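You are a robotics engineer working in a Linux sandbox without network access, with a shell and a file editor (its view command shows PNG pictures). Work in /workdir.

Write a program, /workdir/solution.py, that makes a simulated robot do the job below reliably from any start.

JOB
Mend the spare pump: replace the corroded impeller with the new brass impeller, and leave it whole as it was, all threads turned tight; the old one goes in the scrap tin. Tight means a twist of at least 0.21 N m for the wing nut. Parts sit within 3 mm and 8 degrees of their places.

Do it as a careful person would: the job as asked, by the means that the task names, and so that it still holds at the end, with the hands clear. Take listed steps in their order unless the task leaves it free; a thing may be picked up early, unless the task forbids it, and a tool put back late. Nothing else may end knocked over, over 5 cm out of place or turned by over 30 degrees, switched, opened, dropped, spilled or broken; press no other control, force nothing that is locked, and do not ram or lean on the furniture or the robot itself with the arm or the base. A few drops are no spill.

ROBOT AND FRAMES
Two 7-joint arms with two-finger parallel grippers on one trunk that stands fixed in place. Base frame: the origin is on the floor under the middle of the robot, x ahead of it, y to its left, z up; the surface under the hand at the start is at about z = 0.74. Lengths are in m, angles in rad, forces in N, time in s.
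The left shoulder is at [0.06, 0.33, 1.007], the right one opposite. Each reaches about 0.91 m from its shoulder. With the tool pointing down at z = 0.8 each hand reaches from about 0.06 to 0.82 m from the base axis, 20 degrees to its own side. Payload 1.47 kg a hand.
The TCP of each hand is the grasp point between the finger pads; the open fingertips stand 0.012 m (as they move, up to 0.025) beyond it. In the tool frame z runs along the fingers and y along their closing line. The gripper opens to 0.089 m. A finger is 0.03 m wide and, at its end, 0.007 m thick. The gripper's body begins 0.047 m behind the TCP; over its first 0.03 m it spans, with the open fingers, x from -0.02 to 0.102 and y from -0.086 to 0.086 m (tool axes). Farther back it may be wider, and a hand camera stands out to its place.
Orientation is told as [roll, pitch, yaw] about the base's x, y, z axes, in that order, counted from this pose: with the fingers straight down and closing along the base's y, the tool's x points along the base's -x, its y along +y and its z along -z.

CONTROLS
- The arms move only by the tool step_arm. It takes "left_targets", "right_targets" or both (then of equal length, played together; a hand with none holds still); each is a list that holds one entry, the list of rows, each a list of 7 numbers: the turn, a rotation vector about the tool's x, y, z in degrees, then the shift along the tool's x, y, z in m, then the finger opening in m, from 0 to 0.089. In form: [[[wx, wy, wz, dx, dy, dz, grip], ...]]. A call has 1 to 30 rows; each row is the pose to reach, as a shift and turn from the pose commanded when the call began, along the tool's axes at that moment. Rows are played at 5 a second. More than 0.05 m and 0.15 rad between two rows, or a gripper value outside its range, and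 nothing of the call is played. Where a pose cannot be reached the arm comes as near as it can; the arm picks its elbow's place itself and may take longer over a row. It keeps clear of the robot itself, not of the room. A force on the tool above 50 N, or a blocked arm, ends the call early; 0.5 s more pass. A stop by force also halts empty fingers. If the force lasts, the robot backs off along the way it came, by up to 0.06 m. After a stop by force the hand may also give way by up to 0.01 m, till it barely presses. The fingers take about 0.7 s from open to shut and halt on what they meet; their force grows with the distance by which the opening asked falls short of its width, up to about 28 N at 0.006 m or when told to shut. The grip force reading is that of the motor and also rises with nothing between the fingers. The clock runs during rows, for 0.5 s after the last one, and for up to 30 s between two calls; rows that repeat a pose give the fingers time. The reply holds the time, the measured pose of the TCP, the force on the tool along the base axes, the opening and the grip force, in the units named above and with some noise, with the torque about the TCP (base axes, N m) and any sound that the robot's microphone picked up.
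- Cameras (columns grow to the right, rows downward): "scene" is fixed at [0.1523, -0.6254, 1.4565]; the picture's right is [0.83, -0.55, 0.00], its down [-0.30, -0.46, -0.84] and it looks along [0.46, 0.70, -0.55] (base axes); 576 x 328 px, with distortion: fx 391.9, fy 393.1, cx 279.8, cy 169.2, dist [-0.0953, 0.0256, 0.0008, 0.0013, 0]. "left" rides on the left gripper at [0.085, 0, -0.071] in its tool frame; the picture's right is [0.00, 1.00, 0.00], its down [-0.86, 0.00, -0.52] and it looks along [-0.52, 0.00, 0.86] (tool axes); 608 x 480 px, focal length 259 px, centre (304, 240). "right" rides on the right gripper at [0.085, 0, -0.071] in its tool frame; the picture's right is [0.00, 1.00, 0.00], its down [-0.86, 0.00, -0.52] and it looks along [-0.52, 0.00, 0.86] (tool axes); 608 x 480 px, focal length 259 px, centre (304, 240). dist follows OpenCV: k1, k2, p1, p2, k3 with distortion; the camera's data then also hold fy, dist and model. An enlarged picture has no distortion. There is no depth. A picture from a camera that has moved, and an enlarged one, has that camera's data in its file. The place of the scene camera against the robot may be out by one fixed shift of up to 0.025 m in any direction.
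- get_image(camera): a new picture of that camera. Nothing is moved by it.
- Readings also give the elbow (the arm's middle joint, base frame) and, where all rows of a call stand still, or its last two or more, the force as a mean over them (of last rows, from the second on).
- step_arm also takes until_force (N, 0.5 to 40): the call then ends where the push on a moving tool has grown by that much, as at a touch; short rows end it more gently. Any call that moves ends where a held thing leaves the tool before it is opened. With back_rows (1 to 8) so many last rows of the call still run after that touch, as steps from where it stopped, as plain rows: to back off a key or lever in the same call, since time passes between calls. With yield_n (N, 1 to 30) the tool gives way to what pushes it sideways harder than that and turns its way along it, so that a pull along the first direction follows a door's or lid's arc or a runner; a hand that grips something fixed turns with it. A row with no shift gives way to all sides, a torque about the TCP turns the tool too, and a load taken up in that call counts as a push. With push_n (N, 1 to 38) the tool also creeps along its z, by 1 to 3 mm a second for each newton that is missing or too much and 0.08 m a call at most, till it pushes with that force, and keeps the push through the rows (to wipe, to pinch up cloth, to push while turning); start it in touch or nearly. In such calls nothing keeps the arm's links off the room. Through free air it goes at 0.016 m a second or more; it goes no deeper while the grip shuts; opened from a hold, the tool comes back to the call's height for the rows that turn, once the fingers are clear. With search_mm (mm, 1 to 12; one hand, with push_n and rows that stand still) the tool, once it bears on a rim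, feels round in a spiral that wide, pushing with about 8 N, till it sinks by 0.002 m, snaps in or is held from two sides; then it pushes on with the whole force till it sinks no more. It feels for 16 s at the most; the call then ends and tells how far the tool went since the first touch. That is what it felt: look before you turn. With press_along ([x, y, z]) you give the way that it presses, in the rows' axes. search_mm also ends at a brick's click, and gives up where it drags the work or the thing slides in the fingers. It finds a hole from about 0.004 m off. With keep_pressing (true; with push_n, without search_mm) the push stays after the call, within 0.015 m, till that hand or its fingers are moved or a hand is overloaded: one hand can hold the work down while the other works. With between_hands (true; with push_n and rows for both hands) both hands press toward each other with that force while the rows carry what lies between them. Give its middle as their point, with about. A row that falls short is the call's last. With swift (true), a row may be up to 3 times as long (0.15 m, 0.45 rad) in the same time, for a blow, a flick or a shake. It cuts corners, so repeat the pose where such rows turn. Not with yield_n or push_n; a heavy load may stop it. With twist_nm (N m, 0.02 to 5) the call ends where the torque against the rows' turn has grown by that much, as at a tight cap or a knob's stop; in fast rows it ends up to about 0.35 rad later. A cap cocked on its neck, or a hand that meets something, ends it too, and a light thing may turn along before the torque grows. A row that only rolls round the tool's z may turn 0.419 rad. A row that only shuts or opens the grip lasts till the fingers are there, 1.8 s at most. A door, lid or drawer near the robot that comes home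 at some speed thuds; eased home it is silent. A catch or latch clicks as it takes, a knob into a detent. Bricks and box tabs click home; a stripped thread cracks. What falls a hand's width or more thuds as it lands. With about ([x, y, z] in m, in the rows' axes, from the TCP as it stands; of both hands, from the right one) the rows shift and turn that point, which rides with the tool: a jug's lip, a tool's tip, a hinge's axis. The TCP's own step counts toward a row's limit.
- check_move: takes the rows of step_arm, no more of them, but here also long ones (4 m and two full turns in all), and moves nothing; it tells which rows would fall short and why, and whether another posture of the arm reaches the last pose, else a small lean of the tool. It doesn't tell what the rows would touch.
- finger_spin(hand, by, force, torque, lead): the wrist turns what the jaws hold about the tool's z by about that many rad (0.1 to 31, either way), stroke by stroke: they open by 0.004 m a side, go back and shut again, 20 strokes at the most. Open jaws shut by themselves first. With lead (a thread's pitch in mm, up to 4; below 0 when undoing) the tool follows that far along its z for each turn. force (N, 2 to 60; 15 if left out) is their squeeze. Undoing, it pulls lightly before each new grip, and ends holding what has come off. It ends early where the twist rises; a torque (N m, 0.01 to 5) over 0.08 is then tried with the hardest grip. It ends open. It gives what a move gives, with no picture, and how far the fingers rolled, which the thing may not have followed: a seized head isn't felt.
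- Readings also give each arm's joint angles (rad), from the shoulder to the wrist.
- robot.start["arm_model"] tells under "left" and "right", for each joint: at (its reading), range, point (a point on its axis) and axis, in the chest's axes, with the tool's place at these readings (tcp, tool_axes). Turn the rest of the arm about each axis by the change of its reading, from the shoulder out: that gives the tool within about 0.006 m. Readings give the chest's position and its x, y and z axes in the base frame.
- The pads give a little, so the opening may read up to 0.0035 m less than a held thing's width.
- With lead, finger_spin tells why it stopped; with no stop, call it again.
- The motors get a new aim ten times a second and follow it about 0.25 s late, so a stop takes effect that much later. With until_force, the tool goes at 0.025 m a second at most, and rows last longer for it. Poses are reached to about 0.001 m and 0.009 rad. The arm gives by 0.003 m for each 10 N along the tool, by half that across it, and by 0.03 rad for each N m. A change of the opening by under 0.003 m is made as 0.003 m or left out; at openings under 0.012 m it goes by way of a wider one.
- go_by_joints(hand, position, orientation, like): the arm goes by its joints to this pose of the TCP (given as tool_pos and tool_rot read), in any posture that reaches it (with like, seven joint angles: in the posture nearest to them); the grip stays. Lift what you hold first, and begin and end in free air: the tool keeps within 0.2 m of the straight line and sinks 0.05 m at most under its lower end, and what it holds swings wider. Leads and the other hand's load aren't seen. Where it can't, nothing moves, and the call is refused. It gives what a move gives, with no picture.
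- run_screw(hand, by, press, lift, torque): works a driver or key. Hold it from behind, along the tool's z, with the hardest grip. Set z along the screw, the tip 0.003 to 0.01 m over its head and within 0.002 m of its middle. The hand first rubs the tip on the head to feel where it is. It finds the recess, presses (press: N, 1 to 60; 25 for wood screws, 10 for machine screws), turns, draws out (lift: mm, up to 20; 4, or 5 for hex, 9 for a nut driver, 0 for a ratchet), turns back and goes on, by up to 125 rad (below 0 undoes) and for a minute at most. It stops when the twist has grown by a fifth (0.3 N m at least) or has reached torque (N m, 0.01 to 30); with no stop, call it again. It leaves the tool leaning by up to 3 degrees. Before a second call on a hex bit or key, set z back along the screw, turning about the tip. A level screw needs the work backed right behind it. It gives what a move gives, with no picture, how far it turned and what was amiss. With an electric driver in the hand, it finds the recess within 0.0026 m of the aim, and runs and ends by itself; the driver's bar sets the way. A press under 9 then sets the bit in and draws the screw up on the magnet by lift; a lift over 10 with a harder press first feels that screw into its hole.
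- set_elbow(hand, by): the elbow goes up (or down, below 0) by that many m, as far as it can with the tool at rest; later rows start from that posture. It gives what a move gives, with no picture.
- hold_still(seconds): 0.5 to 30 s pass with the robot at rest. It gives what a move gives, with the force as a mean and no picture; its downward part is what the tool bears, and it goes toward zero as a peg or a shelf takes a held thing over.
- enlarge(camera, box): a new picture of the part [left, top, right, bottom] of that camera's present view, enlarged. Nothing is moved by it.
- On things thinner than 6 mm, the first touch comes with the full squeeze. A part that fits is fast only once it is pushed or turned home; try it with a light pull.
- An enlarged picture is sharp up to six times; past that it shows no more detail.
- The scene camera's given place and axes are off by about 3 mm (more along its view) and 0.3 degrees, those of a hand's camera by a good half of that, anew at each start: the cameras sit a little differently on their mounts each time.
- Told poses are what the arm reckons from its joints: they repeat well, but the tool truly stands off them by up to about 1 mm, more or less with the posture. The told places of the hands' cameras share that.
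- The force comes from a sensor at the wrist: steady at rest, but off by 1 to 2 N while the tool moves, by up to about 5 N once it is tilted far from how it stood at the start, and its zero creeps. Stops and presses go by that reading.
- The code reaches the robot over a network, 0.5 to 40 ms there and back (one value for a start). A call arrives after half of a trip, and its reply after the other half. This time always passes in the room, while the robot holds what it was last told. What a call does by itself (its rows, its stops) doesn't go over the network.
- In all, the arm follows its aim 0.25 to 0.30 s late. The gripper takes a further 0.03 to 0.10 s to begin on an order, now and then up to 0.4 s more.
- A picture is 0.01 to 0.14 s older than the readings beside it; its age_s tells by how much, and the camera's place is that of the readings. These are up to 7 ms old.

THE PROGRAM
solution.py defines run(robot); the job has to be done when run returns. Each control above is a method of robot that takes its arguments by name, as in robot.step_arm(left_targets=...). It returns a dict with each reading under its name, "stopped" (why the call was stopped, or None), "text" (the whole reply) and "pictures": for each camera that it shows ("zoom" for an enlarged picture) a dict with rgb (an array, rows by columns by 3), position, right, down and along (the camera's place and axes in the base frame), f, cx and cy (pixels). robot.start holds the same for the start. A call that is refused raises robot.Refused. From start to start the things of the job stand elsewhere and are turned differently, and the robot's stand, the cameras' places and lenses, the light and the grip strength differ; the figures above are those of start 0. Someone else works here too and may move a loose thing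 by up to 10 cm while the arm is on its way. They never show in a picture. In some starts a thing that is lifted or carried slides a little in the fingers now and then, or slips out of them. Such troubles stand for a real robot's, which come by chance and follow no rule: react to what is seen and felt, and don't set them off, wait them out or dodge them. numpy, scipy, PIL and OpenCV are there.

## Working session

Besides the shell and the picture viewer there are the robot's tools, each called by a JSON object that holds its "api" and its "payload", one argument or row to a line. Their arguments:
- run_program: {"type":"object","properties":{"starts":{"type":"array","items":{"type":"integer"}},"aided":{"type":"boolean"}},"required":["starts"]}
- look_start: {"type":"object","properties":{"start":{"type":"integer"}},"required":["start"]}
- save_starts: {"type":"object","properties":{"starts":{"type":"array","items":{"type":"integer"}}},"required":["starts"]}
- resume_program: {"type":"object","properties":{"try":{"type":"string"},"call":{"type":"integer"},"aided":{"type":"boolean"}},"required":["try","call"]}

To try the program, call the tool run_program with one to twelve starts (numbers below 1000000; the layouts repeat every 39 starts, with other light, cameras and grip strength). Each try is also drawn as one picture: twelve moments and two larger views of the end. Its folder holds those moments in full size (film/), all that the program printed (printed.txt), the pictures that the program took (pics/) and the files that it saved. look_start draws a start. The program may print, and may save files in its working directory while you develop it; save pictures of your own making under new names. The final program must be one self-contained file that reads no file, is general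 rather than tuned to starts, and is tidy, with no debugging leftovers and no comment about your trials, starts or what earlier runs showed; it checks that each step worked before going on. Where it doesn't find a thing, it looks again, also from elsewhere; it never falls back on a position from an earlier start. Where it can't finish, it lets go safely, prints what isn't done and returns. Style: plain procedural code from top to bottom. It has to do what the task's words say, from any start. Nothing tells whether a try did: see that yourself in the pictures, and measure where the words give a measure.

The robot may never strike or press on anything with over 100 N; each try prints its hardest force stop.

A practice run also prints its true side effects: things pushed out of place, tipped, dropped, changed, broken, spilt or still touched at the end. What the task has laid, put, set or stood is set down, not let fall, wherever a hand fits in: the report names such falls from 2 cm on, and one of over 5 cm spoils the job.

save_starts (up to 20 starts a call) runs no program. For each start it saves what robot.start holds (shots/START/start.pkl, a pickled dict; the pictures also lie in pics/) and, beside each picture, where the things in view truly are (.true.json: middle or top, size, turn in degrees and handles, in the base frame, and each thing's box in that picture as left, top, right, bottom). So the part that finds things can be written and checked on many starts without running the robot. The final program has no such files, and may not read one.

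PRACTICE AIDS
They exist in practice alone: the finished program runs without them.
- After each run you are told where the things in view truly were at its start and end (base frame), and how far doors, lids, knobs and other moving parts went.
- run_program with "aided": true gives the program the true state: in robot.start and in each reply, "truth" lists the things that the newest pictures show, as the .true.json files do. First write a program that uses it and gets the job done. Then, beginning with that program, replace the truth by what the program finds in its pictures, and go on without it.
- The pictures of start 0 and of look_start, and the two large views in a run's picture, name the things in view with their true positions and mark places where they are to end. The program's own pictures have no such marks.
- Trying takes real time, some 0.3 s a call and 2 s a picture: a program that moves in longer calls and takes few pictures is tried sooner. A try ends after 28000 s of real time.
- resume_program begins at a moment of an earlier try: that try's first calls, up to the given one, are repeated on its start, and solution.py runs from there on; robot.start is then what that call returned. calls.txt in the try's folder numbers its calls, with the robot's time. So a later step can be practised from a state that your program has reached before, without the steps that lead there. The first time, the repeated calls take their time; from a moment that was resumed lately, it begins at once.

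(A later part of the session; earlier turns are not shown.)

{"api": "run_program", "payload": {
  "starts": [0,6,11,20,23,37,2,7,3,13,16,31],
  "aided": true
}}

```text
start 0: the program ran to its end; ended at 903 s after 419 calls; force stops 0; side effects: none; picture: runs/019_start0/film.png
truly, at the start (base frame, m): brass impeller middle [0.506, -0.032, 0.754], turned 52.0 degrees; pump cover middle [0.668, 0.15, 0.886], turned -90.0 degrees; shaft cap middle [0.68, 0.15, 0.888], turned -90.0 degrees; wing nut middle [0.618, 0.15, 0.884], turned -90.0 degrees; wing nut middle [0.711, 0.096, 0.884], turned -90.0 degrees; wing nut middle [0.711, 0.204, 0.884], turned -90.0 degrees; scrap tin top [0.657, -0.209, 0.744], turned -59.0 degrees
truly, at the end (base frame, m): brass impeller middle [0.68, 0.15, 0.866], turned 30.0 degrees; pump cover middle [0.669, 0.15, 0.886], turned -90.0 degrees; shaft cap middle [0.68, 0.15, 0.888], turned -84.0 degrees; wing nut middle [0.618, 0.15, 0.884], turned 19.0 degrees; wing nut middle [0.711, 0.096, 0.884], turned 49.0 degrees; wing nut middle [0.711, 0.204, 0.884], turned -159.0 degrees; corroded impeller middle [0.66, -0.211, 0.758], turned -89.0 degrees; scrap tin top [0.657, -0.209, 0.744], turned -59.0 degrees
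The pump is mended.

start 6: the program ran to its end; ended at 439 s after 221 calls; force stops 0; side effects: none; picture: runs/019_start6/film.png
truly, at the start (base frame, m): brass impeller middle [0.469, 0.058, 0.754], turned 92.0 degrees; pump cover middle [0.668, 0.1, 0.886], turned -90.0 degrees; wing nut middle [0.618, 0.1, 0.884], turned -90.0 degrees; wing nut middle [0.711, 0.046, 0.884], turned -90.0 degrees; wing nut middle [0.711, 0.154, 0.884], turned -90.0 degrees; scrap tin top [0.589, -0.103, 0.744], turned -101.0 degrees; scrap tin middle [0.589, -0.103, 0.757], turned -101.0 degrees
truly, at the end (base frame, m): brass impeller middle [0.469, 0.058, 0.754], turned 92.0 degrees; pump cover middle [0.376, 0.341, 0.76], turned -88.0 degrees; shaft cap middle [0.563, 0.27, 0.748], turned -116.0 degrees; wing nut middle [0.49, 0.176, 0.75], turned 82.0 degrees; wing nut middle [0.444, 0.228, 0.75], turned 77.0 degrees; wing nut middle [0.51, 0.24, 0.75], turned 85.0 degrees; corroded impeller middle [0.68, 0.1, 0.866], turned -90.0 degrees; scrap tin top [0.589, -0.103, 0.744], turned -101.0 degrees
the corroded impeller slipped out of the fingers; trying again
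the corroded impeller is nowhere to be seen; trying again
the left arm did not get to its pose; trying again
the left arm did not get to its pose; trying again
the left arm did not get to its pose; trying again
the left arm did not get to its pose; giving up
Not done: put the corroded impeller in the tin; fit the brass impeller; fit the shaft cap; fit the cover; tighten the first wing nut; tighten the second wing nut; tighten the third wing nut
The left hand is not clear: the left arm did not get to its pose

start 11: the program ran to its end; ended at 526 s after 254 calls; force stops 0; side effects: pump keeper is still touched; picture: runs/019_start11/film.png
truly, at the start (base frame, m): brass impeller middle [0.566, 0.229, 0.754], turned -136.0 degrees; pump cover middle [0.668, 0.2, 0.886], turned -90.0 degrees; wing nut middle [0.618, 0.2, 0.884], turned -90.0 degrees; wing nut middle [0.711, 0.146, 0.884], turned -90.0 degrees; wing nut middle [0.711, 0.254, 0.884], turned -90.0 degrees; scrap tin top [0.605, -0.025, 0.744], turned 172.0 degrees; scrap tin middle [0.605, -0.025, 0.757], turned 172.0 degrees
truly, at the end (base frame, m): brass impeller middle [0.68, 0.2, 0.866], turned -152.0 degrees; pump cover middle [0.373, 0.356, 0.76], turned -90.0 degrees; shaft cap middle [0.508, 0.4, 0.76], turned 50.0 degrees; wing nut middle [0.569, 0.372, 0.75], turned 95.0 degrees; wing nut middle [0.509, 0.339, 0.75], turned 84.0 degrees; wing nut middle [0.489, 0.275, 0.75], turned -84.0 degrees; corroded impeller middle [0.601, -0.021, 0.758], turned -90.0 degrees; scrap tin top [0.605, -0.025, 0.744], turned 172.0 degrees; spare pump leaflet middle [0.929, 0.48, 0.873], turned -91.0 degrees; scrap tin middle [0.605, -0.025, 0.757], turned 172.0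 degrees
the left arm did not get to its pose; trying again
the left arm did not get to its pose; trying again
the left arm did not get to its pose; trying again
the left arm did not get to its pose; trying again
the left arm did not get to its pose; trying again
the left arm did not get to its pose; giving up
Not done: fit the shaft cap; fit the cover; tighten the first wing nut; tighten the second wing nut; tighten the third wing nut
the left arm did not get to its pose; trying again
the left arm did not get to its pose; trying again
the left arm did not get to its pose; trying again
the left arm did not get to its pose; trying again
the left arm did not get to its pose; trying again
the left arm did not get to its pose; giving up
The left hand is not clear: the left arm did not get to its pose

start 20: the program ran to its end; ended at 896 s after 425 calls; force stops 0; side effects: none; picture: runs/019_start20/film.png
truly, at the start (base frame, m): brass impeller middle [0.485, -0.121, 0.754], turned 133.0 degrees; pump cover middle [0.618, 0.05, 0.886], turned -90.0 degrees; shaft cap middle [0.63, 0.05, 0.888], turned -90.0 degrees; wing nut middle [0.568, 0.05, 0.884], turned -90.0 degrees; wing nut middle [0.661, -0.004, 0.884], turned -90.0 degrees; wing nut middle [0.661, 0.104, 0.884], turned -90.0 degrees; scrap tin top [0.803, -0.005, 0.744], turned 100.0 degrees
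truly, at the end (base frame, m): brass impeller middle [0.63, 0.05, 0.866], turned 90.0 degrees; pump cover middle [0.618, 0.05, 0.886], turned -90.0 degrees; shaft cap middle [0.63, 0.05, 0.888], turned -154.0 degrees; wing nut middle [0.568, 0.05, 0.884], turned 23.0 degrees; wing nut middle [0.661, -0.004, 0.884], turned 27.0 degrees; wing nut middle [0.661, 0.104, 0.884], turned 33.0 degrees
The pump is mended.

start 23: the program ran to its end; ended at 431 s after 208 calls; force stops 0; side effects: none; picture: runs/019_start23/film.png
truly, at the start (base frame, m): brass impeller middle [0.752, 0.165, 0.754], turned -130.0 degrees; pump cover middle [0.618, 0.15, 0.886], turned -90.0 degrees; shaft cap middle [0.63, 0.15, 0.888], turned -90.0 degrees; wing nut middle [0.568, 0.15, 0.884], turned -90.0 degrees; wing nut middle [0.661, 0.096, 0.884], turned -90.0 degrees; wing nut middle [0.661, 0.204, 0.884], turned -90.0 degrees; scrap tin top [0.588, -0.063, 0.744], turned 128.0 degrees
truly, at the end (base frame, m): brass impeller middle [0.752, 0.165, 0.754], turned -130.0 degrees; pump cover middle [0.323, 0.305, 0.76], turned -90.0 degrees; shaft cap middle [0.46, 0.35, 0.748], turned -90.0 degrees; wing nut middle [0.52, 0.32, 0.75], turned 77.0 degrees; wing nut middle [0.44, 0.226, 0.75], turned 75.0 degrees; wing nut middle [0.46, 0.292, 0.75], turned 87.0 degrees; corroded impeller middle [0.588, -0.062, 0.758], turned -120.0 degrees; scrap tin top [0.588, -0.063, 0.744], turned 128.0 degrees
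no hand can get at the brass impeller; trying again
no hand can get at the brass impeller; trying again
no hand can get at the brass impeller; trying again
no hand can get at the brass impeller; trying again
no hand can get at the brass impeller; trying again
no hand can get at the brass impeller; giving up
Not done: fit the brass impeller; fit the shaft cap; fit the cover; tighten the first wing nut; tighten the second wing nut; tighten the third wing nut

start 37: the program ran to its end; ended at 516 s after 253 calls; force stops 0; side effects: none; picture: runs/019_start37/film.png
truly, at the start (base frame, m): brass impeller middle [0.763, 0.244, 0.754], turned -165.0 degrees; pump cover middle [0.618, 0.25, 0.886], turned -90.0 degrees; shaft cap middle [0.63, 0.25, 0.888], turned -90.0 degrees; wing nut middle [0.568, 0.25, 0.884], turned -90.0 degrees; wing nut middle [0.661, 0.196, 0.884], turned -90.0 degrees; wing nut middle [0.661, 0.304, 0.884], turned -90.0 degrees; scrap tin top [0.699, -0.036, 0.744], turned -106.0 degrees
truly, at the end (base frame, m): brass impeller middle [0.763, 0.244, 0.754], turned -165.0 degrees; pump cover middle [0.319, 0.266, 0.76], turned -85.0 degrees; shaft cap middle [0.425, 0.439, 0.748], turned -75.0 degrees; wing nut middle [0.394, 0.377, 0.75], turned 87.0 degrees; wing nut middle [0.46, 0.389, 0.75], turned 87.0 degrees; wing nut middle [0.441, 0.324, 0.75], turned 98.0 degrees; corroded impeller middle [0.699, -0.036, 0.758], turned -90.0 degrees; scrap tin top [0.699, -0.036, 0.744], turned -106.0 degrees
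the fingers missed the brass impeller; trying again
the fingers missed the brass impeller; trying again
the fingers missed the brass impeller; trying again
the fingers missed the brass impeller; trying again
the fingers missed the brass impeller; trying again
the fingers missed the brass impeller; giving up
Not done: fit the brass impeller; fit the shaft cap; fit the cover; tighten the first wing nut; tighten the second wing nut; tighten the third wing nut

start 2: the program ran to its end; ended at 353 s after 152 calls; force stops 0; side effects: none; picture: runs/019_start2/film.png
truly, at the start (base frame, m): brass impeller middle [0.473, 0.235, 0.754], turned 75.0 degrees; pump cover middle [0.618, 0.2, 0.886], turned -90.0 degrees; wing nut middle [0.568, 0.2, 0.884], turned -90.0 degrees; wing nut middle [0.661, 0.146, 0.884], turned -90.0 degrees; wing nut middle [0.661, 0.254, 0.884], turned -90.0 degrees; scrap tin top [0.431, 0.055, 0.744], turned -71.0 degrees
truly, at the end (base frame, m): brass impeller middle [0.473, 0.235, 0.754], turned 75.0 degrees; pump cover middle [0.618, 0.2, 0.886], turned -90.0 degrees; shaft cap middle [0.63, 0.2, 0.888], turned -90.0 degrees; wing nut middle [0.406, 0.38, 0.75], turned 83.0 degrees; wing nut middle [0.46, 0.341, 0.75], turned 82.0 degrees; wing nut middle [0.4, 0.311, 0.75], turned 94.0 degrees; scrap tin top [0.431, 0.055, 0.744], turned -71.0 degrees
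there is no room for the cover; trying again
there is no room for the cover; trying again
there is no room for the cover; trying again
there is no room for the cover; trying again
there is no room for the cover; trying again
there is no room for the cover; giving up
Not done: take off the cover; take off the shaft cap; put the corroded impeller in the tin; fit the brass impeller; fit the shaft cap; fit the cover; tighten the first wing nut; tighten the second wing nut; tighten the third wing nut

start 7: the program ran to its end; ended at 880 s after 417 calls; force stops 0; side effects: none; picture: runs/019_start7/film.png
truly, at the start (base frame, m): brass impeller middle [0.757, -0.055, 0.754], turned 91.0 degrees; pump cover middle [0.618, 0.1, 0.886], turned -90.0 degrees; shaft cap middle [0.63, 0.1, 0.888], turned -90.0 degrees; wing nut middle [0.568, 0.1, 0.884], turned -90.0 degrees; wing nut middle [0.661, 0.046, 0.884], turned -90.0 degrees; wing nut middle [0.661, 0.154, 0.884], turned -90.0 degrees; scrap tin top [0.486, -0.011, 0.744], turned 36.0 degrees; scrap tin middle [0.486, -0.011, 0.757], turned 36.0 degrees
truly, at the end (base frame, m): pump cover middle [0.618, 0.1, 0.886], turned -89.0 degrees; shaft cap middle [0.63, 0.1, 0.888], turned -130.0 degrees; wing nut middle [0.568, 0.1, 0.884], turned 27.0 degrees; wing nut middle [0.661, 0.046, 0.884], turned 34.0 degrees; wing nut middle [0.661, 0.154, 0.884], turned 44.0 degrees; corroded impeller middle [0.486, -0.011, 0.758], turned -161.0 degrees; scrap tin top [0.486, -0.011, 0.744], turned 36.0 degrees
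The pump is mended.

start 3: the program ran to its end; ended at 833 s after 402 calls; force stops 0; side effects: none; picture: runs/019_start3/film.png
truly, at the start (base frame, m): brass impeller middle [0.496, 0.139, 0.754], turned -99.0 degrees; pump cover middle [0.618, 0.15, 0.886], turned -90.0 degrees; shaft cap middle [0.63, 0.15, 0.888], turned -90.0 degrees; wing nut middle [0.568, 0.15, 0.884], turned -90.0 degrees; wing nut middle [0.661, 0.096, 0.884], turned -90.0 degrees; wing nut middle [0.661, 0.204, 0.884], turned -90.0 degrees; scrap tin top [0.595, -0.03, 0.744], turned -12.0 degrees
truly, at the end (base frame, m): brass impeller middle [0.63, 0.15, 0.866], turned 90.0 degrees; pump cover middle [0.618, 0.151, 0.886], turned -90.0 degrees; wing nut middle [0.439, 0.226, 0.75], turned 80.0 degrees; wing nut middle [0.661, 0.096, 0.884], turned 51.0 degrees; wing nut middle [0.661, 0.204, 0.889], turned -92.0 degrees; corroded impeller middle [0.597, -0.03, 0.758], turned -135.0 degrees; scrap tin top [0.595, -0.03, 0.744], turned -12.0 degrees
the brass impeller does not go on the shaft; trying again
row 3 steps farther than a row can; nothing moved; trying again
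the fingers missed the second wing nut; trying again
the fingers missed the second wing nut; trying again
the fingers missed the second wing nut; trying again
the fingers missed the second wing nut; trying again
the fingers missed the second wing nut; giving up
Not done: tighten the second wing nut; tighten the third wing nut

start 13: the program ran to its end; ended at 1017 s after 464 calls; force stops 0; side effects: none; picture: runs/019_start13/film.png
truly, at the start (base frame, m): brass impeller middle [0.478, 0.095, 0.754], turned -90.0 degrees; pump cover middle [0.618, 0.25, 0.886], turned -90.0 degrees; shaft cap middle [0.63, 0.25, 0.888], turned -90.0 degrees; wing nut middle [0.568, 0.25, 0.884], turned -90.0 degrees; wing nut middle [0.661, 0.196, 0.884], turned -90.0 degrees; wing nut middle [0.661, 0.304, 0.884], turned -90.0 degrees; scrap tin top [0.761, -0.072, 0.744], turned -111.0 degrees
truly, at the end (base frame, m): brass impeller middle [0.63, 0.249, 0.866], turned -91.0 degrees; pump cover middle [0.618, 0.249, 0.886], turned -89.0 degrees; shaft cap middle [0.63, 0.25, 0.888], turned -168.0 degrees; wing nut middle [0.568, 0.25, 0.884], turned 44.0 degrees; wing nut middle [0.661, 0.196, 0.884], turned 42.0 degrees; wing nut middle [0.661, 0.304, 0.884], turned 53.0 degrees; corroded impeller middle [0.765, -0.074, 0.758], turned -75.0 degrees; scrap tin top [0.761, -0.072, 0.744], turned -111.0 degrees
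the brass impeller does not go on the shaft; trying again
The pump is mended.

start 16: the program ran to its end; ended at 576 s after 282 calls; force stops 0; side effects: pump nut1 is still touched; picture: runs/019_start16/film.png
truly, at the start (base frame, m): brass impeller middle [0.498, 0.083, 0.754], turned -137.0 degrees; pump cover middle [0.668, 0.1, 0.886], turned -90.0 degrees; wing nut middle [0.618, 0.1, 0.884], turned -90.0 degrees; wing nut middle [0.711, 0.046, 0.884], turned -90.0 degrees; wing nut middle [0.711, 0.154, 0.884], turned -90.0 degrees; scrap tin top [0.689, -0.253, 0.744], turned -69.0 degrees
truly, at the end (base frame, m): brass impeller middle [0.68, 0.1, 0.866], turned -150.0 degrees; pump cover middle [0.669, 0.1, 0.886], turned -90.0 degrees; shaft cap middle [0.68, 0.1, 0.888], turned -63.0 degrees; wing nut middle [0.5, 0.306, 0.75], turned 83.0 degrees; wing nut middle [0.537, 0.279, 0.814], turned -144.0 degrees; wing nut middle [0.448, 0.261, 0.75], turned 84.0 degrees; corroded impeller middle [0.692, -0.249, 0.758], turned -90.0 degrees; scrap tin top [0.689, -0.253, 0.744], turned -69.0 degrees; spare pump leaflet middle [0.963, 0.384, 0.873], turned -76.0 degrees
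the left arm did not get to its pose; trying again
the left arm did not get to its pose; trying again
the left arm did not get to its pose; trying again
the left arm did not get to its pose; trying again
the left arm did not get to its pose; trying again
the left arm did not get to its pose; giving up
Not done: tighten the first wing nut; tighten the second wing nut; tighten the third wing nut
the left arm did not get to its pose; trying again
the left arm did not get to its pose; trying again
the left arm did not get to its pose; trying again
the left arm did not get to its pose; trying again
the left arm did not get to its pose; trying again
the left arm did not get to its pose; giving up
The left hand is not clear: the left arm did not get to its pose

start 31: the program ran to its end; ended at 479 s after 226 calls; force stops 0; side effects: none; picture: runs/019_start31/film.png
truly, at the start (base frame, m): brass impeller middle [0.711, -0.075, 0.754], turned -98.0 degrees; pump cover middle [0.668, 0.1, 0.886], turned -90.0 degrees; shaft cap middle [0.68, 0.1, 0.888], turned -90.0 degrees; wing nut middle [0.618, 0.1, 0.884], turned -90.0 degrees; wing nut middle [0.711, 0.046, 0.884], turned -90.0 degrees; wing nut middle [0.711, 0.154, 0.884], turned -90.0 degrees; scrap tin top [0.64, -0.279, 0.744], turned -99.0 degrees
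truly, at the end (base frame, m): brass impeller middle [0.711, -0.075, 0.754], turned -98.0 degrees; pump cover middle [0.333, 0.294, 0.76], turned -90.0 degrees; shaft cap middle [0.496, 0.182, 0.748], turned -105.0 degrees; wing nut middle [0.471, 0.295, 0.75], turned 83.0 degrees; wing nut middle [0.511, 0.24, 0.75], turned 74.0 degrees; wing nut middle [0.447, 0.22, 0.75], turned 84.0 degrees; corroded impeller middle [0.641, -0.28, 0.758], turned -72.0 degrees; scrap tin top [0.64, -0.279, 0.744], turned -99.0 degrees; scrap tin middle [0.64, -0.279, 0.757], turned -99.0 degrees
the corroded impeller slipped out of the fingers; trying again
the left arm did not get to its pose; trying again
the left arm did not get to its pose; trying again
the left arm did not get to its pose; trying again
the left arm did not get to its pose; trying again
the left arm did not get to its pose; trying again
the left arm did not get to its pose; giving up
Not done: fit the brass impeller; fit the shaft cap; fit the cover; tighten the first wing nut; tighten the second wing nut; tighten the third wing nut
The left hand is not clear: the left arm did not get to its pose
```

```bash
cd /workdir && for s in 6 11 16 31; do echo "=== $s"; n=$(grep -n -m1 'did not get to its pose' runs/019_start$s/trace.txt | cut -d: -f1); sed -n "$((n-32)),$((n+6))p" runs/019_start$s/trace.txt | cut -c1-210; done
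```

```text
=== 6
    #199 t417 l n11  p 0.4041 0.4488 1.0394 l -0.002 0.002 y 3.167 F -0.5 0.3 -0.1 Mz 0.01 w 0.0000 q 1.3 -0.9 0.48 
    #200 get_image {'camera': 'left'}
    #201 t419 l n3  p 0.3597 0.3800 1.0592 l 0.002 -0.002 y 3.140 F -0.1 0.2 -0.3 Mz -0.01 w 0.0000 q 1.2 -0.7 0.62 
    #202 t421 r n7  p 0.5757 -0.2005 1.0402 l 0.004 0.001 y 3.135 F 0.2 0.1 0.3 Mz 0.01 w 0.0000 q 0.0 0.2 0.28 
    #203 get_image {'camera': 'right'}
    ! search Trouble the corroded impeller is nowhere to be seen
   ! find Trouble the corroded impeller is nowhere to be seen
  ! scrap Trouble the corroded impeller is nowhere to be seen
 > scrap corroded impeller
  > choose_berth corroded impeller [0.4500 0.0000]
  > find left corroded impeller
   #204 t423 r n7  p 0.3597 -0.3797 1.0594 l 0.004 -0.002 y 3.136 F 0.7 -0.4 0.7 Mz -0.01 w 0.0000 q -0.1 -0.0 -0.14 
   #205 t426 l n10  p 0.6070 0.0988 0.9501 l 0.002 -0.000 y 3.140 F -0.3 -0.7 -0.4 Mz -0.01 w 0.0000 q 2.7 -1.9 0.81 
   #206 enlarge {'camera': 'left', 'box': [233, 41, 374, 152]}
   fit [0.6695 0.0987 0.7393 1.0146] score 0.12 TRUE [0.68, 0.1, 0.866] foot 0.852 yaw -90 tilt 0
   > search left corroded impeller
    #207 get_image {'camera': 'left'}
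    #208 enlarge {'camera': 'left', 'box': [233, 21, 397, 150]}
    fit [0.6683 0.1006 0.7393 1.0587] score 0.12 TRUE [0.68, 0.1, 0.866] foot 0.852 yaw -90 tilt 0
    #209 enlarge {'camera': 'left', 'box': [202, 45, 360, 169]}
    fit [0.6686 0.1006 0.7393 1.0968] score 0.10 TRUE [0.68, 0.1, 0.866] foot 0.852 yaw -90 tilt 0
    #210 enlarge {'camera': 'left', 'box': [231, 70, 382, 189]}
    fit [0.6698 0.0984 0.7393 1.1360] score 0.11 TRUE [0.68, 0.1, 0.866] foot 0.852 yaw -90 tilt 0
    #211 t428 l n6  p 0.4553 0.2498 1.0392 l -0.002 -0.002 y 3.141 F -0.5 -0.1 0.3 Mz -0.01 w 0.0000 q 1.6 -1.0 0.73 
    #212 get_image {'camera': 'left'}
    #213 t430 l n6  p 0.6949 0.2503 1.0393 l 0.000 -0.000 y 3.142 F -0.4 0.0 0.0 Mz 0.00 w 0.0000 q 2.9 -2.0 0.38 
    #214 get_image {'camera': 'left'}
    #215 enlarge {'camera': 'left', 'box': [382, 156, 483, 236]}
    fit [0.6357 0.0304 0.7393 1.1084] score 0.13 TRUE [0.68, 0.1, 0.866] foot 0.852 yaw -90 tilt 0
    #216 enlarge {'camera': 'left', 'box': [394, 140, 499, 223]}
    fit [0.6671 0.0466 0.7393 1.3945] score 0.11 TRUE [0.68, 0.1, 0.866] foot 0.852 yaw -90 tilt 0
    #217 t432 l n7  p 0.7075 0.0542 1.0395 l -0.004 -0.278 y 3.144 F -0.5 -0.1 -0.6 Mz 0.01 w 0.0000 q 3.1 -1.6 0.81  left hand out of reach, approached as far as the arm can: row 5 (row 5: joint 1 at its end (
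    ! search Trouble the left arm did not get to its pose
   ! find Trouble the left arm did not get to its pose
  ! scrap Trouble the left arm did not get to its pose
 > scrap corroded impeller
  > choose_berth corroded impeller [0.4500 0.0000]
  > find left corroded impeller
   #218 t434 l n5  p 0.5969 0.1530 0.9567 l -0.004 0.066 y 3.143 F -1.0 -0.5 -0.7 Mz -0.01 w 0.0000 q 2.6 -1.4 0.92 
=== 11
   < carrier (left,0.0000)
   > take left shaft cap 0.0000
    > grasp left shaft cap [0.5070 0.3999 0.7424 -0.0000 -0.0000 1.8541]
     #228 t481 l n14  p 0.5071 0.4007 0.7651 l 0.002 -0.001 y 1.851 F -0.2 -0.3 -0.1 Mz 0.00 w 0.0320 q 2.0 -2.1 -1.00 
     #229 enlarge {'camera': 'left', 'box': [254, 223, 355, 303]}
     fit [0.5076 0.3997 0.7394 -1.0454] score 0.52 TRUE [0.509, 0.4, 0.748] foot 0.740 yaw -90 tilt 0
     #230 t483 l n8 {'until_force': 4.0} p 0.5072 0.3995 0.7419 l 0.002 -0.001 y 1.851 F 0.0 -0.6 0.2 Mz 0.01 w 0.0320 q 2.0 -2.2 -0.95 
     #231 t484 l n1  p 0.5071 0.3997 0.7418 l 0.002 -0.001 y 1.851 F 0.0 -0.3 0.3 Mz 0.00 w 0.0172 q 2.0 -2.2 -0.95 
    > lift left shaft cap 0.0000 25.0000
     #232 t486 l n6 {'until_force': 25.0} p 0.5074 0.4001 0.7568 l 0.002 -0.001 y 1.851 F -0.2 -0.3 0.3 Mz -0.01 w 0.0172 q 2.0 -2.2 -0.98 
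    < lift True
   > fetch shaft cap
  > insert [0.6783 0.1996 0.7394 -1.0454] (2.4638) 0.1415 0.1520 8.0000
   #233 t490 l n18  p 0.6782 0.1998 0.9024 l 0.000 -0.000 y 2.463 F -0.1 -0.5 0.3 Mz 0.00 w 0.0172 q 0.8 -1.0 -0.82 
   #234 enlarge {'camera': 'left', 'box': [244, 239, 363, 333]}
   HELD shaft cap [0.6782 0.1998 0.9024 0.0000 -0.0000 2.4630] rise 0.0030 turn -2.900 TRUE [0.679, 0.2, 0.908] foot 0.900 yaw -55 tilt 0
   #235 t493 l n13 {'until_force': 4.0} p 0.6788 0.1999 0.8838 l 0.000 -0.000 y 2.463 F 0.4 -0.7 0.9 Mz 0.01 w 0.0172 q 0.8 -1.0 -0.83 STOP 12: touch
  < insert True
  #236 t496 l n13 {'until_force': 16.0} p 0.6794 0.2002 0.8827 l 0.001 -0.007 y 2.462 F -3.9 -0.1 15.4 Mz 0.03 w 0.0172 q 0.8 -1.0 -0.84  heard: snap
  > is_fast 0.0020
   #237 t497 l n3  p 0.6794 0.2002 0.8826 l -0.001 -0.009 y 2.463 F -2.4 -0.1 12.7 Mz 0.02 w 0.0172 q 0.8 -1.0 -0.84 
   #238 t498 l n1  p 0.6793 0.2002 0.8826 l -0.001 -0.009 y 2.463 F -3.6 0.1 15.3 Mz 0.02 w 0.0172 q 0.8 -1.0 -0.84 
  < is_fast False
  #239 t501 l n13 {'until_force': 26.0} p 0.6800 0.1997 0.8801 l -0.005 -0.011 y 2.463 F -10.2 0.6 28.5 Mz 0.01 w 0.0177 q 0.8 -1.0 -0.84 
  > is_fast 0.0020
   #240 t502 l n3  p 0.6800 0.1997 0.8801 l -0.006 -0.011 y 2.461 F -10.1 -0.2 25.8 Mz 0.02 w 0.0177 q 0.8 -1.0 -0.84 
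   #241 t503 l n1  p 0.6800 0.1996 0.8801 l -0.006 -0.013 y 2.461 F -10.4 0.5 28.5 Mz 0.01 w 0.0177 q 0.8 -1.0 -0.84 
  < is_fast False
  #242 t504 l n1  p 0.6798 0.1997 0.8802 l -0.001 -0.002 y 2.463 F 9.1 -1.4 -14.6 Mz 0.01 w 0.0177 q 0.8 -1.0 -0.83 
  > park left
   > set_down left [0.5080 0.4000 0.7394]
    #243 t508 l n17  p 0.5079 0.4005 0.7516 l -0.002 -0.003 y 1.941 F 0.0 -0.2 0.2 Mz 0.00 w 0.0177 q 0.8 -0.9 -1.82  heard: pop
    ! set_down Trouble the left arm did not get to its pose
   ! park Trouble the left arm did not get to its pose
  ! fit_cap Trouble the left arm did not get to its pose
 > fit_cap shaft cap
  > fetch shaft cap
  > insert [0.6783 0.1996 0.7394 -1.0454] (3.3969) 0.1415 0.1520 8.0000
   #244 t512 l n21  p 0.6793 0.2000 0.8824 l -0.006 -0.007 y 3.396 F 2.5 -0.7 0.3 Mz 0.00 w 0.0177 q 0.9 -1.1 0.06 
=== 16
  > leave_seated cover 0.1260 0.0080
   #257 t536 l n1  p 0.6807 0.1003 0.8848 l 0.005 0.002 y 1.997 F -0.2 0.9 -0.3 Mz 0.01 w 0.0564 q 3.0 -2.0 -0.42 
   #258 t537 l n1  p 0.6801 0.0999 0.9215 l 0.004 -0.001 y 1.997 F -0.4 0.6 -0.1 Mz 0.01 w 0.0564 q 3.0 -2.0 -0.45 
   > probe left [0.6777 0.1076 0.7395] 0.1660
    #259 t538 l n2  p 0.6774 0.1075 0.9311 l 0.004 -0.001 y 1.997 F -0.3 1.1 -0.5 Mz 0.00 w 0.0000 q 3.0 -2.0 -0.45 
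    #260 t542 l n21 {'until_force': 3.5} p 0.6773 0.1076 0.9052 l 0.004 -0.001 y 1.997 F -0.1 1.1 0.2 Mz 0.02 w 0.0000 q 2.9 -2.0 -0.43 STOP 16: touch
    #261 t543 l n1  p 0.6769 0.1078 0.9248 l 0.004 -0.001 y 1.997 F -0.2 0.6 -0.6 Mz 0.01 w 0.0000 q 2.9 -2.0 -0.44 
   < probe 0.1657
 > screw_on first wing nut
  > fetch first wing nut
   > find left first wing nut
    #262 t544 l n1  p 0.6772 0.1074 0.9492 l 0.004 -0.001 y 1.997 F -0.1 0.8 -0.4 Mz 0.01 w 0.0000 q 3.0 -2.0 -0.46 
    #263 t546 l n7  p 0.4789 0.3125 0.9497 l 0.001 -0.002 y 1.995 F 0.2 0.7 -0.2 Mz 0.01 w 0.0000 q 1.5 -1.2 -0.54 
    #264 enlarge {'camera': 'left', 'box': [253, 48, 354, 128]}
    fit [0.5124 0.2401 0.7395 4.4565] score 0.39 TRUE [0.512, 0.24, 0.75] foot 0.740 yaw 74 tilt 0
   < find [0.5124 0.2401 0.7395 4.4565]
   > carrier first wing nut [0.5124 0.2401 0.7395 4.4565]
   < carrier (left,0.0000)
   > take left first wing nut 0.0000
    > grasp left first wing nut [0.5124 0.2401 0.7525 -0.0000 0.0000 1.3149]
     #265 t549 l n11  p 0.5113 0.2408 0.7683 l 0.004 0.001 y 1.316 F -0.3 0.9 -0.3 Mz 0.01 w 0.0179 q 2.1 -1.8 -0.90 
     #266 t550 l n3  p 0.5126 0.2403 0.7683 l 0.004 -0.001 y 1.316 F -0.3 0.8 -0.4 Mz 0.01 w 0.0179 q 2.1 -1.8 -0.90 
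     #267 enlarge {'camera': 'left', 'box': [238, 210, 370, 314]}
     fit [0.5124 0.2404 0.7395 4.4409] score 0.40 TRUE [0.512, 0.24, 0.75] foot 0.740 yaw 74 tilt 0
     #268 t552 l n6 {'until_force': 4.0} p 0.5125 0.2399 0.7522 l 0.004 -0.001 y 1.316 F 0.0 0.9 -0.3 Mz 0.00 w 0.0179 q 2.1 -1.8 -0.88 
     #269 t553 l n1  p 0.5124 0.2399 0.7522 l 0.004 -0.001 y 1.316 F -0.2 1.1 -0.3 Mz 0.00 w 0.0039 q 2.1 -1.8 -0.88 
    > lift left first wing nut 0.0000 25.0000
     #270 t555 l n6 {'until_force': 25.0} p 0.5125 0.2407 0.7672 l 0.004 -0.001 y 1.316 F 0.1 0.9 -0.2 Mz 0.01 w 0.0039 q 2.1 -1.8 -0.90 
    < lift True
   > fetch first wing nut
  > insert [0.7116 0.0468 0.7395] (3.9455) 0.1400 0.1460 6.0000
   #271 t561 l n30  p 0.6991 0.0586 0.9490 l -0.037 -0.085 y 3.789 F -0.4 1.0 -0.9 Mz 0.00 w 0.0039 q 3.1 -1.6 1.42  left hand out of reach, approached as far as the arm can: row 25 (row 25: joint 1 at its end 
   ! insert Trouble the left arm did not get to its pose
  ! screw_on Trouble the left arm did not get to its pose
 > screw_on first wing nut
  > fetch first wing nut
  > insert [0.7116 0.0468 0.7395] (3.9327) 0.1400 0.1460 6.0000
   #272 t562 l n3  p 0.6993 0.0590 0.9492 l -0.037 -0.085 y 3.780 F -0.3 0.8 -0.4 Mz -0.01 w 0.0039 q 3.1 -1.6 1.41 
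   ! insert Trouble the left arm did not get to its pose
=== 31
    #203 t446 r n9 {'until_force': 4.0} p 0.4394 0.0018 0.7522 l -0.002 0.000 y 3.140 F 0.5 0.1 -0.1 Mz -0.01 w 0.0360 q 0.1 0.6 1.03 
    #204 t448 r n1  p 0.4394 0.0017 0.7523 l 0.000 -0.000 y 3.140 F 0.3 -0.1 0.3 Mz 0.00 w 0.0220 q 0.1 0.6 1.03 
   > lift right corroded impeller 0.0000 25.0000
    #205 t449 r n6 {'until_force': 25.0} p 0.4401 0.0018 0.7673 l -0.002 0.000 y 3.140 F 0.3 -0.1 -2.3 Mz -0.02 w 0.0220 q 0.1 0.6 1.01 
   < lift True
  > find right scrap tin
   #206 t451 r n6  p 0.4398 0.0013 0.9495 l -0.002 0.002 y 3.140 F 0.0 -0.1 -2.4 Mz -0.01 w 0.0220 q 0.0 0.8 0.80 
   #207 t454 r n10  p 0.5843 -0.2776 0.9498 l -0.002 0.000 y 3.140 F 0.4 0.1 -2.2 Mz -0.02 w 0.0220 q -0.4 0.5 0.18 
   #208 enlarge {'camera': 'right', 'box': [157, 1, 449, 231]}
   fit [0.6401 -0.2797 0.7401 -0.1632] score 0.46 TRUE [0.64, -0.279, 0.757] foot 0.740 yaw -99 tilt 0
  < find [0.6401 -0.2797 0.7401 -0.1632]
  > set_down right [0.6401 -0.2797 0.7441 -0.1632]
   #209 t456 r n8  p 0.6400 -0.2793 0.7853 l -0.002 0.000 y 3.140 F 0.1 -0.2 -2.2 Mz -0.01 w 0.0220 q -0.3 0.4 0.30 
   #210 enlarge {'camera': 'right', 'box': [166, 178, 441, 394]}
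   HELD corroded impeller [0.6400 -0.2793 0.7853 -0.0020 0.0000 3.1400] rise 0.0120 turn -3.863 TRUE [0.641, -0.28, 0.787] foot 0.773 yaw -72 tilt 0
   #211 t460 r n22 {'until_force': 4.0} p 0.6401 -0.2796 0.7564 l -0.002 0.000 y 3.140 F 0.5 0.0 -2.2 Mz -0.01 w 0.0220 q -0.3 0.4 0.31 STOP 18: touch
   #212 t461 r n1  p 0.6402 -0.2796 0.7565 l -0.002 0.000 y 3.140 F 0.3 0.2 -0.4 Mz -0.01 w 0.0355 q -0.3 0.4 0.31 
   #213 t462 r n1  p 0.6399 -0.2800 0.7867 l -0.002 0.000 y 3.138 F 0.3 -0.2 -0.7 Mz 0.00 w 0.0355 q -0.3 0.4 0.29 
  > find right corroded impeller
   #214 t463 r n4  p 0.6397 -0.2801 0.9495 l -0.002 0.000 y 3.140 F 0.1 -0.2 -0.8 Mz 0.00 w 0.0355 q -0.3 0.5 0.21 
   #215 t464 r n3  p 0.5672 -0.2801 0.9501 l -0.002 -0.002 y 3.138 F 0.2 0.3 -0.2 Mz -0.01 w 0.0000 q -0.4 0.5 0.16 
   #216 enlarge {'camera': 'right', 'box': [231, 40, 374, 154]}
   fit [0.6401 -0.2800 0.7441 -0.7326] score 0.55 TRUE [0.641, -0.28, 0.758] foot 0.744 yaw -72 tilt 0
  < find [0.6401 -0.2800 0.7441 -0.7326]
 > fit_impeller brass impeller
  > choose_berth brass impeller [0.4500 0.0000]
   #217 t466 r n7  p 0.3599 -0.3795 1.0595 l -0.002 -0.003 y 3.138 F 0.4 0.2 -0.2 Mz -0.02 w 0.0000 q -0.5 0.2 -0.31 
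   #218 t469 l n10  p 0.4563 0.0001 1.0409 l -0.000 0.002 y 3.143 F 0.0 0.4 -0.3 Mz 0.00 w 0.0000 q 2.7 -1.7 1.03 
   #219 get_image {'camera': 'left'}
  > fetch brass impeller
   > find left brass impeller
    #220 t471 l n6  p 0.5821 -0.0356 0.9838 l -0.019 -0.059 y 2.981 F 0.1 0.4 -0.6 Mz -0.01 w 0.0000 q 3.1 -1.6 0.93  left hand out of reach, approached as far as the arm can: row 4 (row 4: joint 1 at its end (
    ! find Trouble the left arm did not get to its pose
   ! fetch Trouble the left arm did not get to its pose
  ! fit_impeller Trouble the left arm did not get to its pose
 > fit_impeller brass impeller
  > choose_berth brass impeller [0.4500 0.0000]
  > fetch brass impeller
   > find left brass impeller
```

```bash
cd /workdir && python3 -c "
import pickle,numpy as np
np.set_printoptions(precision=3,suppress=True)
s=pickle.load(open('shots/0/start.pkl','rb'))
for h in ('left','right'):
    m=s['arm_model'][h]
    for k,v in m.items(): print(h,k,np.array(v))
"; for s in 6 16 31 0 13; do echo "== $s"; grep -E '#[0-9]+ t[0-9]+ l' runs/019_start$s/trace.txt | sed -E 's/.*(#[0-9]+).* p ([0-9.-]+) ([0-9.-]+) ([0-9.-]+) .* q ([0-9.-]+) ([0-9.-]+) .*/\1 \2 \3 \4 \5 \6/' | awk '{k=$5; if ((k-p>0.35)||(p-k>0.35)) {printf "%s(%.2f,%.2f,%.2f)%s/%s ", $1,$2,$3,$4,$5,$6; p=k}} END{print ""}'; done
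```

```text
left at [ 1.823 -0.768 -0.971  1.964 -0.614  1.657 -2.191]
left range [[-3.054  3.054]
 [-2.025  2.059]
 [-3.054  3.054]
 [-0.052  3.159]
 [-3.054  3.054]
 [-1.658  3.107]
 [-3.054  3.054]]
left point [[0.06  0.33  0.   ]
 [0.06  0.33  0.   ]
 [0.111 0.527 0.211]
 [0.147 0.495 0.231]
 [0.379 0.248 0.324]
 [0.379 0.248 0.324]
 [0.423 0.186 0.227]]
left axis [[ 0.     0.    -1.   ]
 [ 0.968 -0.25   0.   ]
 [-0.173 -0.672 -0.72 ]
 [ 0.695  0.434 -0.573]
 [-0.578  0.811 -0.086]
 [ 0.814  0.58   0.001]
 [-0.001  0.     1.   ]]
left slides [False False False False False False False]
left tcp [0.423 0.186 0.077]
left tool_axes [[-1.     0.001 -0.001]
 [ 0.001  1.     0.   ]
 [ 0.001  0.    -1.   ]]
right at [ 0.989 -0.408 -0.329  2.01  -0.126  1.518 -2.454]
right range [[-3.054  3.054]
 [-2.025  2.059]
 [-3.054  3.054]
 [-0.052  3.159]
 [-3.054  3.054]
 [-1.658  3.107]
 [-3.054  3.054]]
right point [[ 0.06  -0.33   0.   ]
 [ 0.06  -0.33   0.   ]
 [-0.004 -0.427  0.269]
 [ 0.035 -0.398  0.289]
 [ 0.308 -0.185  0.348]
 [ 0.308 -0.185  0.348]
 [ 0.367 -0.137  0.251]]
right axis [[ 0.     0.     1.   ]
 [-0.835  0.55   0.   ]
 [-0.218 -0.332  0.918]
 [-0.627  0.768  0.128]
 [ 0.769  0.637 -0.051]
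 [-0.638  0.77   0.003]
 [-0.     0.003 -1.   ]]
right slides [False False False False False False False]
right tcp [ 0.367 -0.136  0.101]
right tool_axes [[-1.    -0.004  0.   ]
 [-0.004  1.     0.003]
 [-0.     0.003 -1.   ]]
== 6
#3(0.56,0.12,1.16)0.4/0.0 #17(0.51,0.24,1.04)1.0/-0.8 #21(0.71,0.15,0.90)0.4/-0.2 #51(0.51,0.24,0.78)1.1/-0.9 #60(0.62,0.10,0.95)0.7/-0.4 #91(0.49,0.18,0.78)1.2/-0.9 #99(0.65,-0.00,0.95)0.8/-0.7 #131(0.44,0.23,0.78)1.5/-1.2 #136(0.44,0.23,0.95)2.3/-2.2 #139(0.67,0.04,0.95)0.8/-0.9 #146(0.39,0.34,0.79)2.1/-2.0 #154(0.66,0.02,0.95)0.8/-0.8 #166(0.56,0.27,0.95)1.2/-1.2 #167(0.45,0.00,1.04)1.6/-1.1 #169(0.63,0.05,0.95)1.0/-0.8 #183(0.47,0.22,1.04)1.4/-0.9 #188(0.70,0.25,1.04)0.4/-0.8 #192(0.71,0.00,1.04)0.9/-0.9 #197(0.41,-0.00,1.04)2.0/-1.3 #199(0.40,0.45,1.04)1.3/-0.9 #205(0.61,0.10,0.95)2.7/-1.9 #211(0.46,0.25,1.04)1.6/-1.0 #213(0.69,0.25,1.04)2.9/-2.0 #221(0.36,0.43,1.08)1.6/-0.7 
== 16
#3(0.56,0.12,1.16)0.4/0.0 #17(0.51,0.25,1.04)1.0/-0.8 #21(0.71,0.05,0.90)0.5/-0.2 #51(0.51,0.24,0.78)1.0/-0.8 #58(0.69,0.08,0.95)0.6/-0.7 #90(0.45,0.26,0.78)1.4/-1.2 #98(0.61,0.02,0.95)1.0/-0.8 #131(0.50,0.31,0.78)2.1/-2.1 #136(0.50,0.31,0.95)1.3/-1.2 #139(0.67,0.04,0.95)0.7/-0.8 #146(0.37,0.16,0.79)1.7/-1.2 #148(0.37,0.16,0.76)2.2/-1.7 #150(0.37,0.16,0.79)1.7/-1.2 #154(0.65,0.02,0.95)0.8/-0.8 #162(0.49,0.19,0.77)1.2/-0.9 #168(0.45,0.00,1.04)1.6/-1.0 #170(0.65,0.03,0.95)0.8/-0.7 #177(0.44,-0.01,0.78)1.5/-0.8 #206(0.45,-0.00,1.04)2.7/-1.8 #208(0.42,0.08,0.95)2.0/-1.3 #210(0.50,0.09,0.78)2.6/-2.0 #217(0.68,0.10,0.91)3.0/-2.0 #228(0.45,0.26,0.95)1.6/-1.1 #230(0.49,0.18,0.77)2.2/-1.8 #235(0.68,0.10,0.90)3.0/-2.0 #247(0.35,0.21,0.95)1.5/-0.9 #249(0.37,0.16,0.79)1.9/-1.5 #254(0.68,0.10,0.92)3.0/-2.0 #263(0.48,0.31,0.95)1.5/-1.2 #265(0.51,0.24,0.77)2.1/-1.8 #271(0.70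,0.06,0.95)3.1/-1.6 #277(0.54,0.28,0.82)2.0/-1.5 
== 31
#3(0.56,0.12,1.16)0.4/0.0 #17(0.51,0.24,1.04)1.0/-0.8 #21(0.71,0.05,0.90)0.5/-0.2 #51(0.51,0.24,0.78)1.0/-0.8 #58(0.69,0.08,0.95)0.6/-0.6 #90(0.45,0.22,0.78)1.4/-1.1 #98(0.61,0.02,0.95)1.0/-0.9 #131(0.47,0.29,0.78)2.0/-1.9 #136(0.47,0.29,0.95)1.3/-1.0 #139(0.67,0.04,0.95)0.7/-0.8 #146(0.34,0.29,0.79)1.1/-1.1 #152(0.51,0.24,1.04)1.5/-1.2 #154(0.65,0.02,0.95)0.9/-0.9 #162(0.49,0.18,0.77)1.3/-1.0 #167(0.50,0.18,0.95)1.7/-1.3 #170(0.64,0.04,0.95)0.9/-0.9 #177(0.45,0.00,0.78)1.5/-0.9 #196(0.38,-0.00,0.95)2.4/-1.4 #198(0.36,0.38,1.06)1.4/-0.7 #218(0.46,0.00,1.04)2.7/-1.7 #220(0.58,-0.04,0.98)3.1/-1.6 #226(0.25,0.37,1.10)1.6/-0.4 
== 0
#3(0.56,0.12,1.16)0.4/0.0 #17(0.51,0.29,1.04)0.9/-0.8 #21(0.71,0.20,0.90)0.3/-0.2 #51(0.51,0.29,0.78)1.0/-0.9 #60(0.62,0.15,0.95)0.6/-0.4 #65(0.62,0.15,0.89)1.0/-0.8 #66(0.62,0.15,0.89)0.6/-0.3 #67(0.62,0.15,0.89)1.0/-0.9 #68(0.62,0.15,0.89)0.6/-0.3 #69(0.62,0.15,0.89)1.0/-0.8 #70(0.62,0.15,0.89)0.6/-0.3 #71(0.62,0.15,0.89)1.0/-0.8 #72(0.62,0.15,0.89)0.6/-0.3 #73(0.62,0.15,0.89)1.0/-0.8 #74(0.62,0.15,0.89)0.6/-0.3 #75(0.62,0.15,0.89)1.0/-0.8 #76(0.62,0.15,0.89)0.6/-0.3 #77(0.62,0.15,0.89)1.0/-0.8 #78(0.62,0.15,0.89)0.6/-0.3 #79(0.62,0.15,0.89)1.0/-0.8 #80(0.62,0.15,0.89)0.6/-0.3 #81(0.62,0.15,0.89)1.0/-0.8 #82(0.62,0.15,0.89)0.6/-0.3 #83(0.62,0.15,0.89)1.0/-0.8 #84(0.62,0.15,0.89)0.6/-0.3 #85(0.62,0.15,0.89)1.0/-0.8 #86(0.62,0.15,0.89)0.5/-0.3 #87(0.62,0.15,0.89)1.0/-0.8 #88(0.62,0.15,0.89)0.6/-0.3 #89(0.62,0.15,0.90)1.0/-0.8 #101(0.71,0.10,0.90)0.5/-0.4 #131(0.57,0.32,0.78)0.9/-0.9 #137(0.51,0.29,1.04)1.3/-1.1 #139(0.67,0.09,0.95)0.8/-0.9 #146(0.39,0.31,0.79)1.2/-1.2 #154(0.67,0.07,0.95)0.8/-0.9 #166(0.51,0.35,0.95)1.3/-1.2 #169(0.67,0.08,0.95)0.8/-0.7 #176(0.42,0.01,0.78)1.4/-0.7 #205(0.45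,-0.00,1.04)2.7/-1.8 #226(0.43,0.38,0.95)1.3/-1.1 #228(0.51,0.35,0.76)1.8/-1.7 #234(0.68,0.15,0.90)2.8/-1.9 #248(0.36,0.36,0.95)1.2/-0.9 #256(0.68,0.15,0.92)2.8/-1.9 #266(0.47,0.36,0.95)1.5/-1.2 #268(0.51,0.29,0.77)1.9/-1.7 #273(0.71,0.20,0.91)2.9/-2.2 #312(0.42,0.20,0.95)1.6/-1.0 #314(0.49,0.22,0.77)2.3/-2.1 #320(0.62,0.15,0.90)1.0/-0.9 #325(0.62,0.15,0.89)0.6/-0.3 #328(0.62,0.15,0.89)1.0/-0.9 #329(0.62,0.15,0.89)0.6/-0.4 #330(0.62,0.15,0.89)1.0/-0.9 #331(0.62,0.15,0.89)0.6/-0.3 #332(0.62,0.15,0.89)1.0/-0.9 #333(0.62,0.15,0.89)0.6/-0.3 #334(0.62,0.15,0.89)1.0/-0.9 #335(0.62,0.15,0.89)0.6/-0.3 #336(0.62,0.15,0.89)1.0/-0.9 #337(0.62,0.15,0.89)0.6/-0.3 #338(0.62,0.15,0.89)1.0/-0.9 #339(0.62,0.15,0.89)0.6/-0.3 #340(0.62,0.15,0.89)1.0/-0.9 #341(0.62,0.15,0.89)0.6/-0.3 #342(0.62,0.15,0.89)1.0/-0.9 #343(0.62,0.15,0.89)0.6/-0.3 #344(0.62,0.15,0.89)1.0/-0.9 #345(0.62,0.15,0.89)0.6/-0.3 #346(0.62,0.15,0.89)1.0/-0.9 #347(0.62,0.15,0.89)0.6/-0.3 #348(0.62,0.15,0.89)1.0/-0.9 #349(0.62,0.15,0.89)0.6/-0.3 #350(0.62,0.15,0.89)1.0/-0.8 #374(0.71,0.10,0.91)0.6/-0.7 
== 13
#3(0.56,0.12,1.16)0.4/0.0 #170(0.45,0.01,1.04)0.8/-0.1 #174(0.63,0.25,0.89)0.4/-0.3 #179(0.45,-0.00,0.78)0.8/-0.1 #239(0.63,0.25,0.90)0.4/-0.3 #251(0.45,0.00,0.78)0.8/-0.1 #264(0.63,0.25,0.91)0.4/-0.3 #276(0.46,0.45,0.76)0.0/-0.3 #372(0.66,0.30,0.89)-0.5/0.7 #375(0.66,0.30,0.89)-0.1/0.2 #376(0.66,0.30,0.89)-0.5/0.7 #377(0.66,0.30,0.89)-0.1/0.2 #378(0.66,0.30,0.89)-0.5/0.7 #379(0.66,0.30,0.89)-0.1/0.2 #380(0.66,0.30,0.89)-0.5/0.7 #381(0.66,0.30,0.89)-0.1/0.2 #382(0.66,0.30,0.89)-0.5/0.7 #383(0.66,0.30,0.89)-0.1/0.2 #384(0.66,0.30,0.89)-0.5/0.7 #385(0.66,0.30,0.89)-0.1/0.2 #386(0.66,0.30,0.89)-0.5/0.7 #387(0.66,0.30,0.89)-0.1/0.2 #388(0.66,0.30,0.89)-0.5/0.7 #389(0.66,0.30,0.89)-0.1/0.2 #390(0.66,0.30,0.89)-0.5/0.7 #391(0.66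,0.30,0.89)-0.1/0.2 #392(0.66,0.30,0.89)-0.5/0.7 #393(0.66,0.30,0.89)-0.1/0.2 #394(0.66,0.30,0.89)-0.5/0.7 #395(0.66,0.30,0.89)-0.1/0.2 #396(0.66,0.30,0.89)-0.5/0.7 #397(0.66,0.30,0.89)-0.1/0.2 #424(0.57,0.25,0.89)-0.5/0.7 #427(0.57,0.25,0.89)-0.1/0.3 #428(0.57,0.25,0.89)-0.5/0.7 #429(0.57,0.25,0.89)-0.1/0.3 #430(0.57,0.25,0.89)-0.5/0.7 #437(0.57,0.25,0.89)-0.1/0.3 #438(0.57,0.25,0.89)-0.5/0.7 #443(0.57,0.25,0.89)-0.1/0.3 #444(0.57,0.25,0.89)-0.5/0.7 #445(0.57,0.25,0.89)-0.1/0.3 #446(0.57,0.25,0.89)-0.5/0.7 #447(0.57,0.25,0.89)-0.1/0.3 #448(0.57,0.25,0.89)-0.5/0.7 
```

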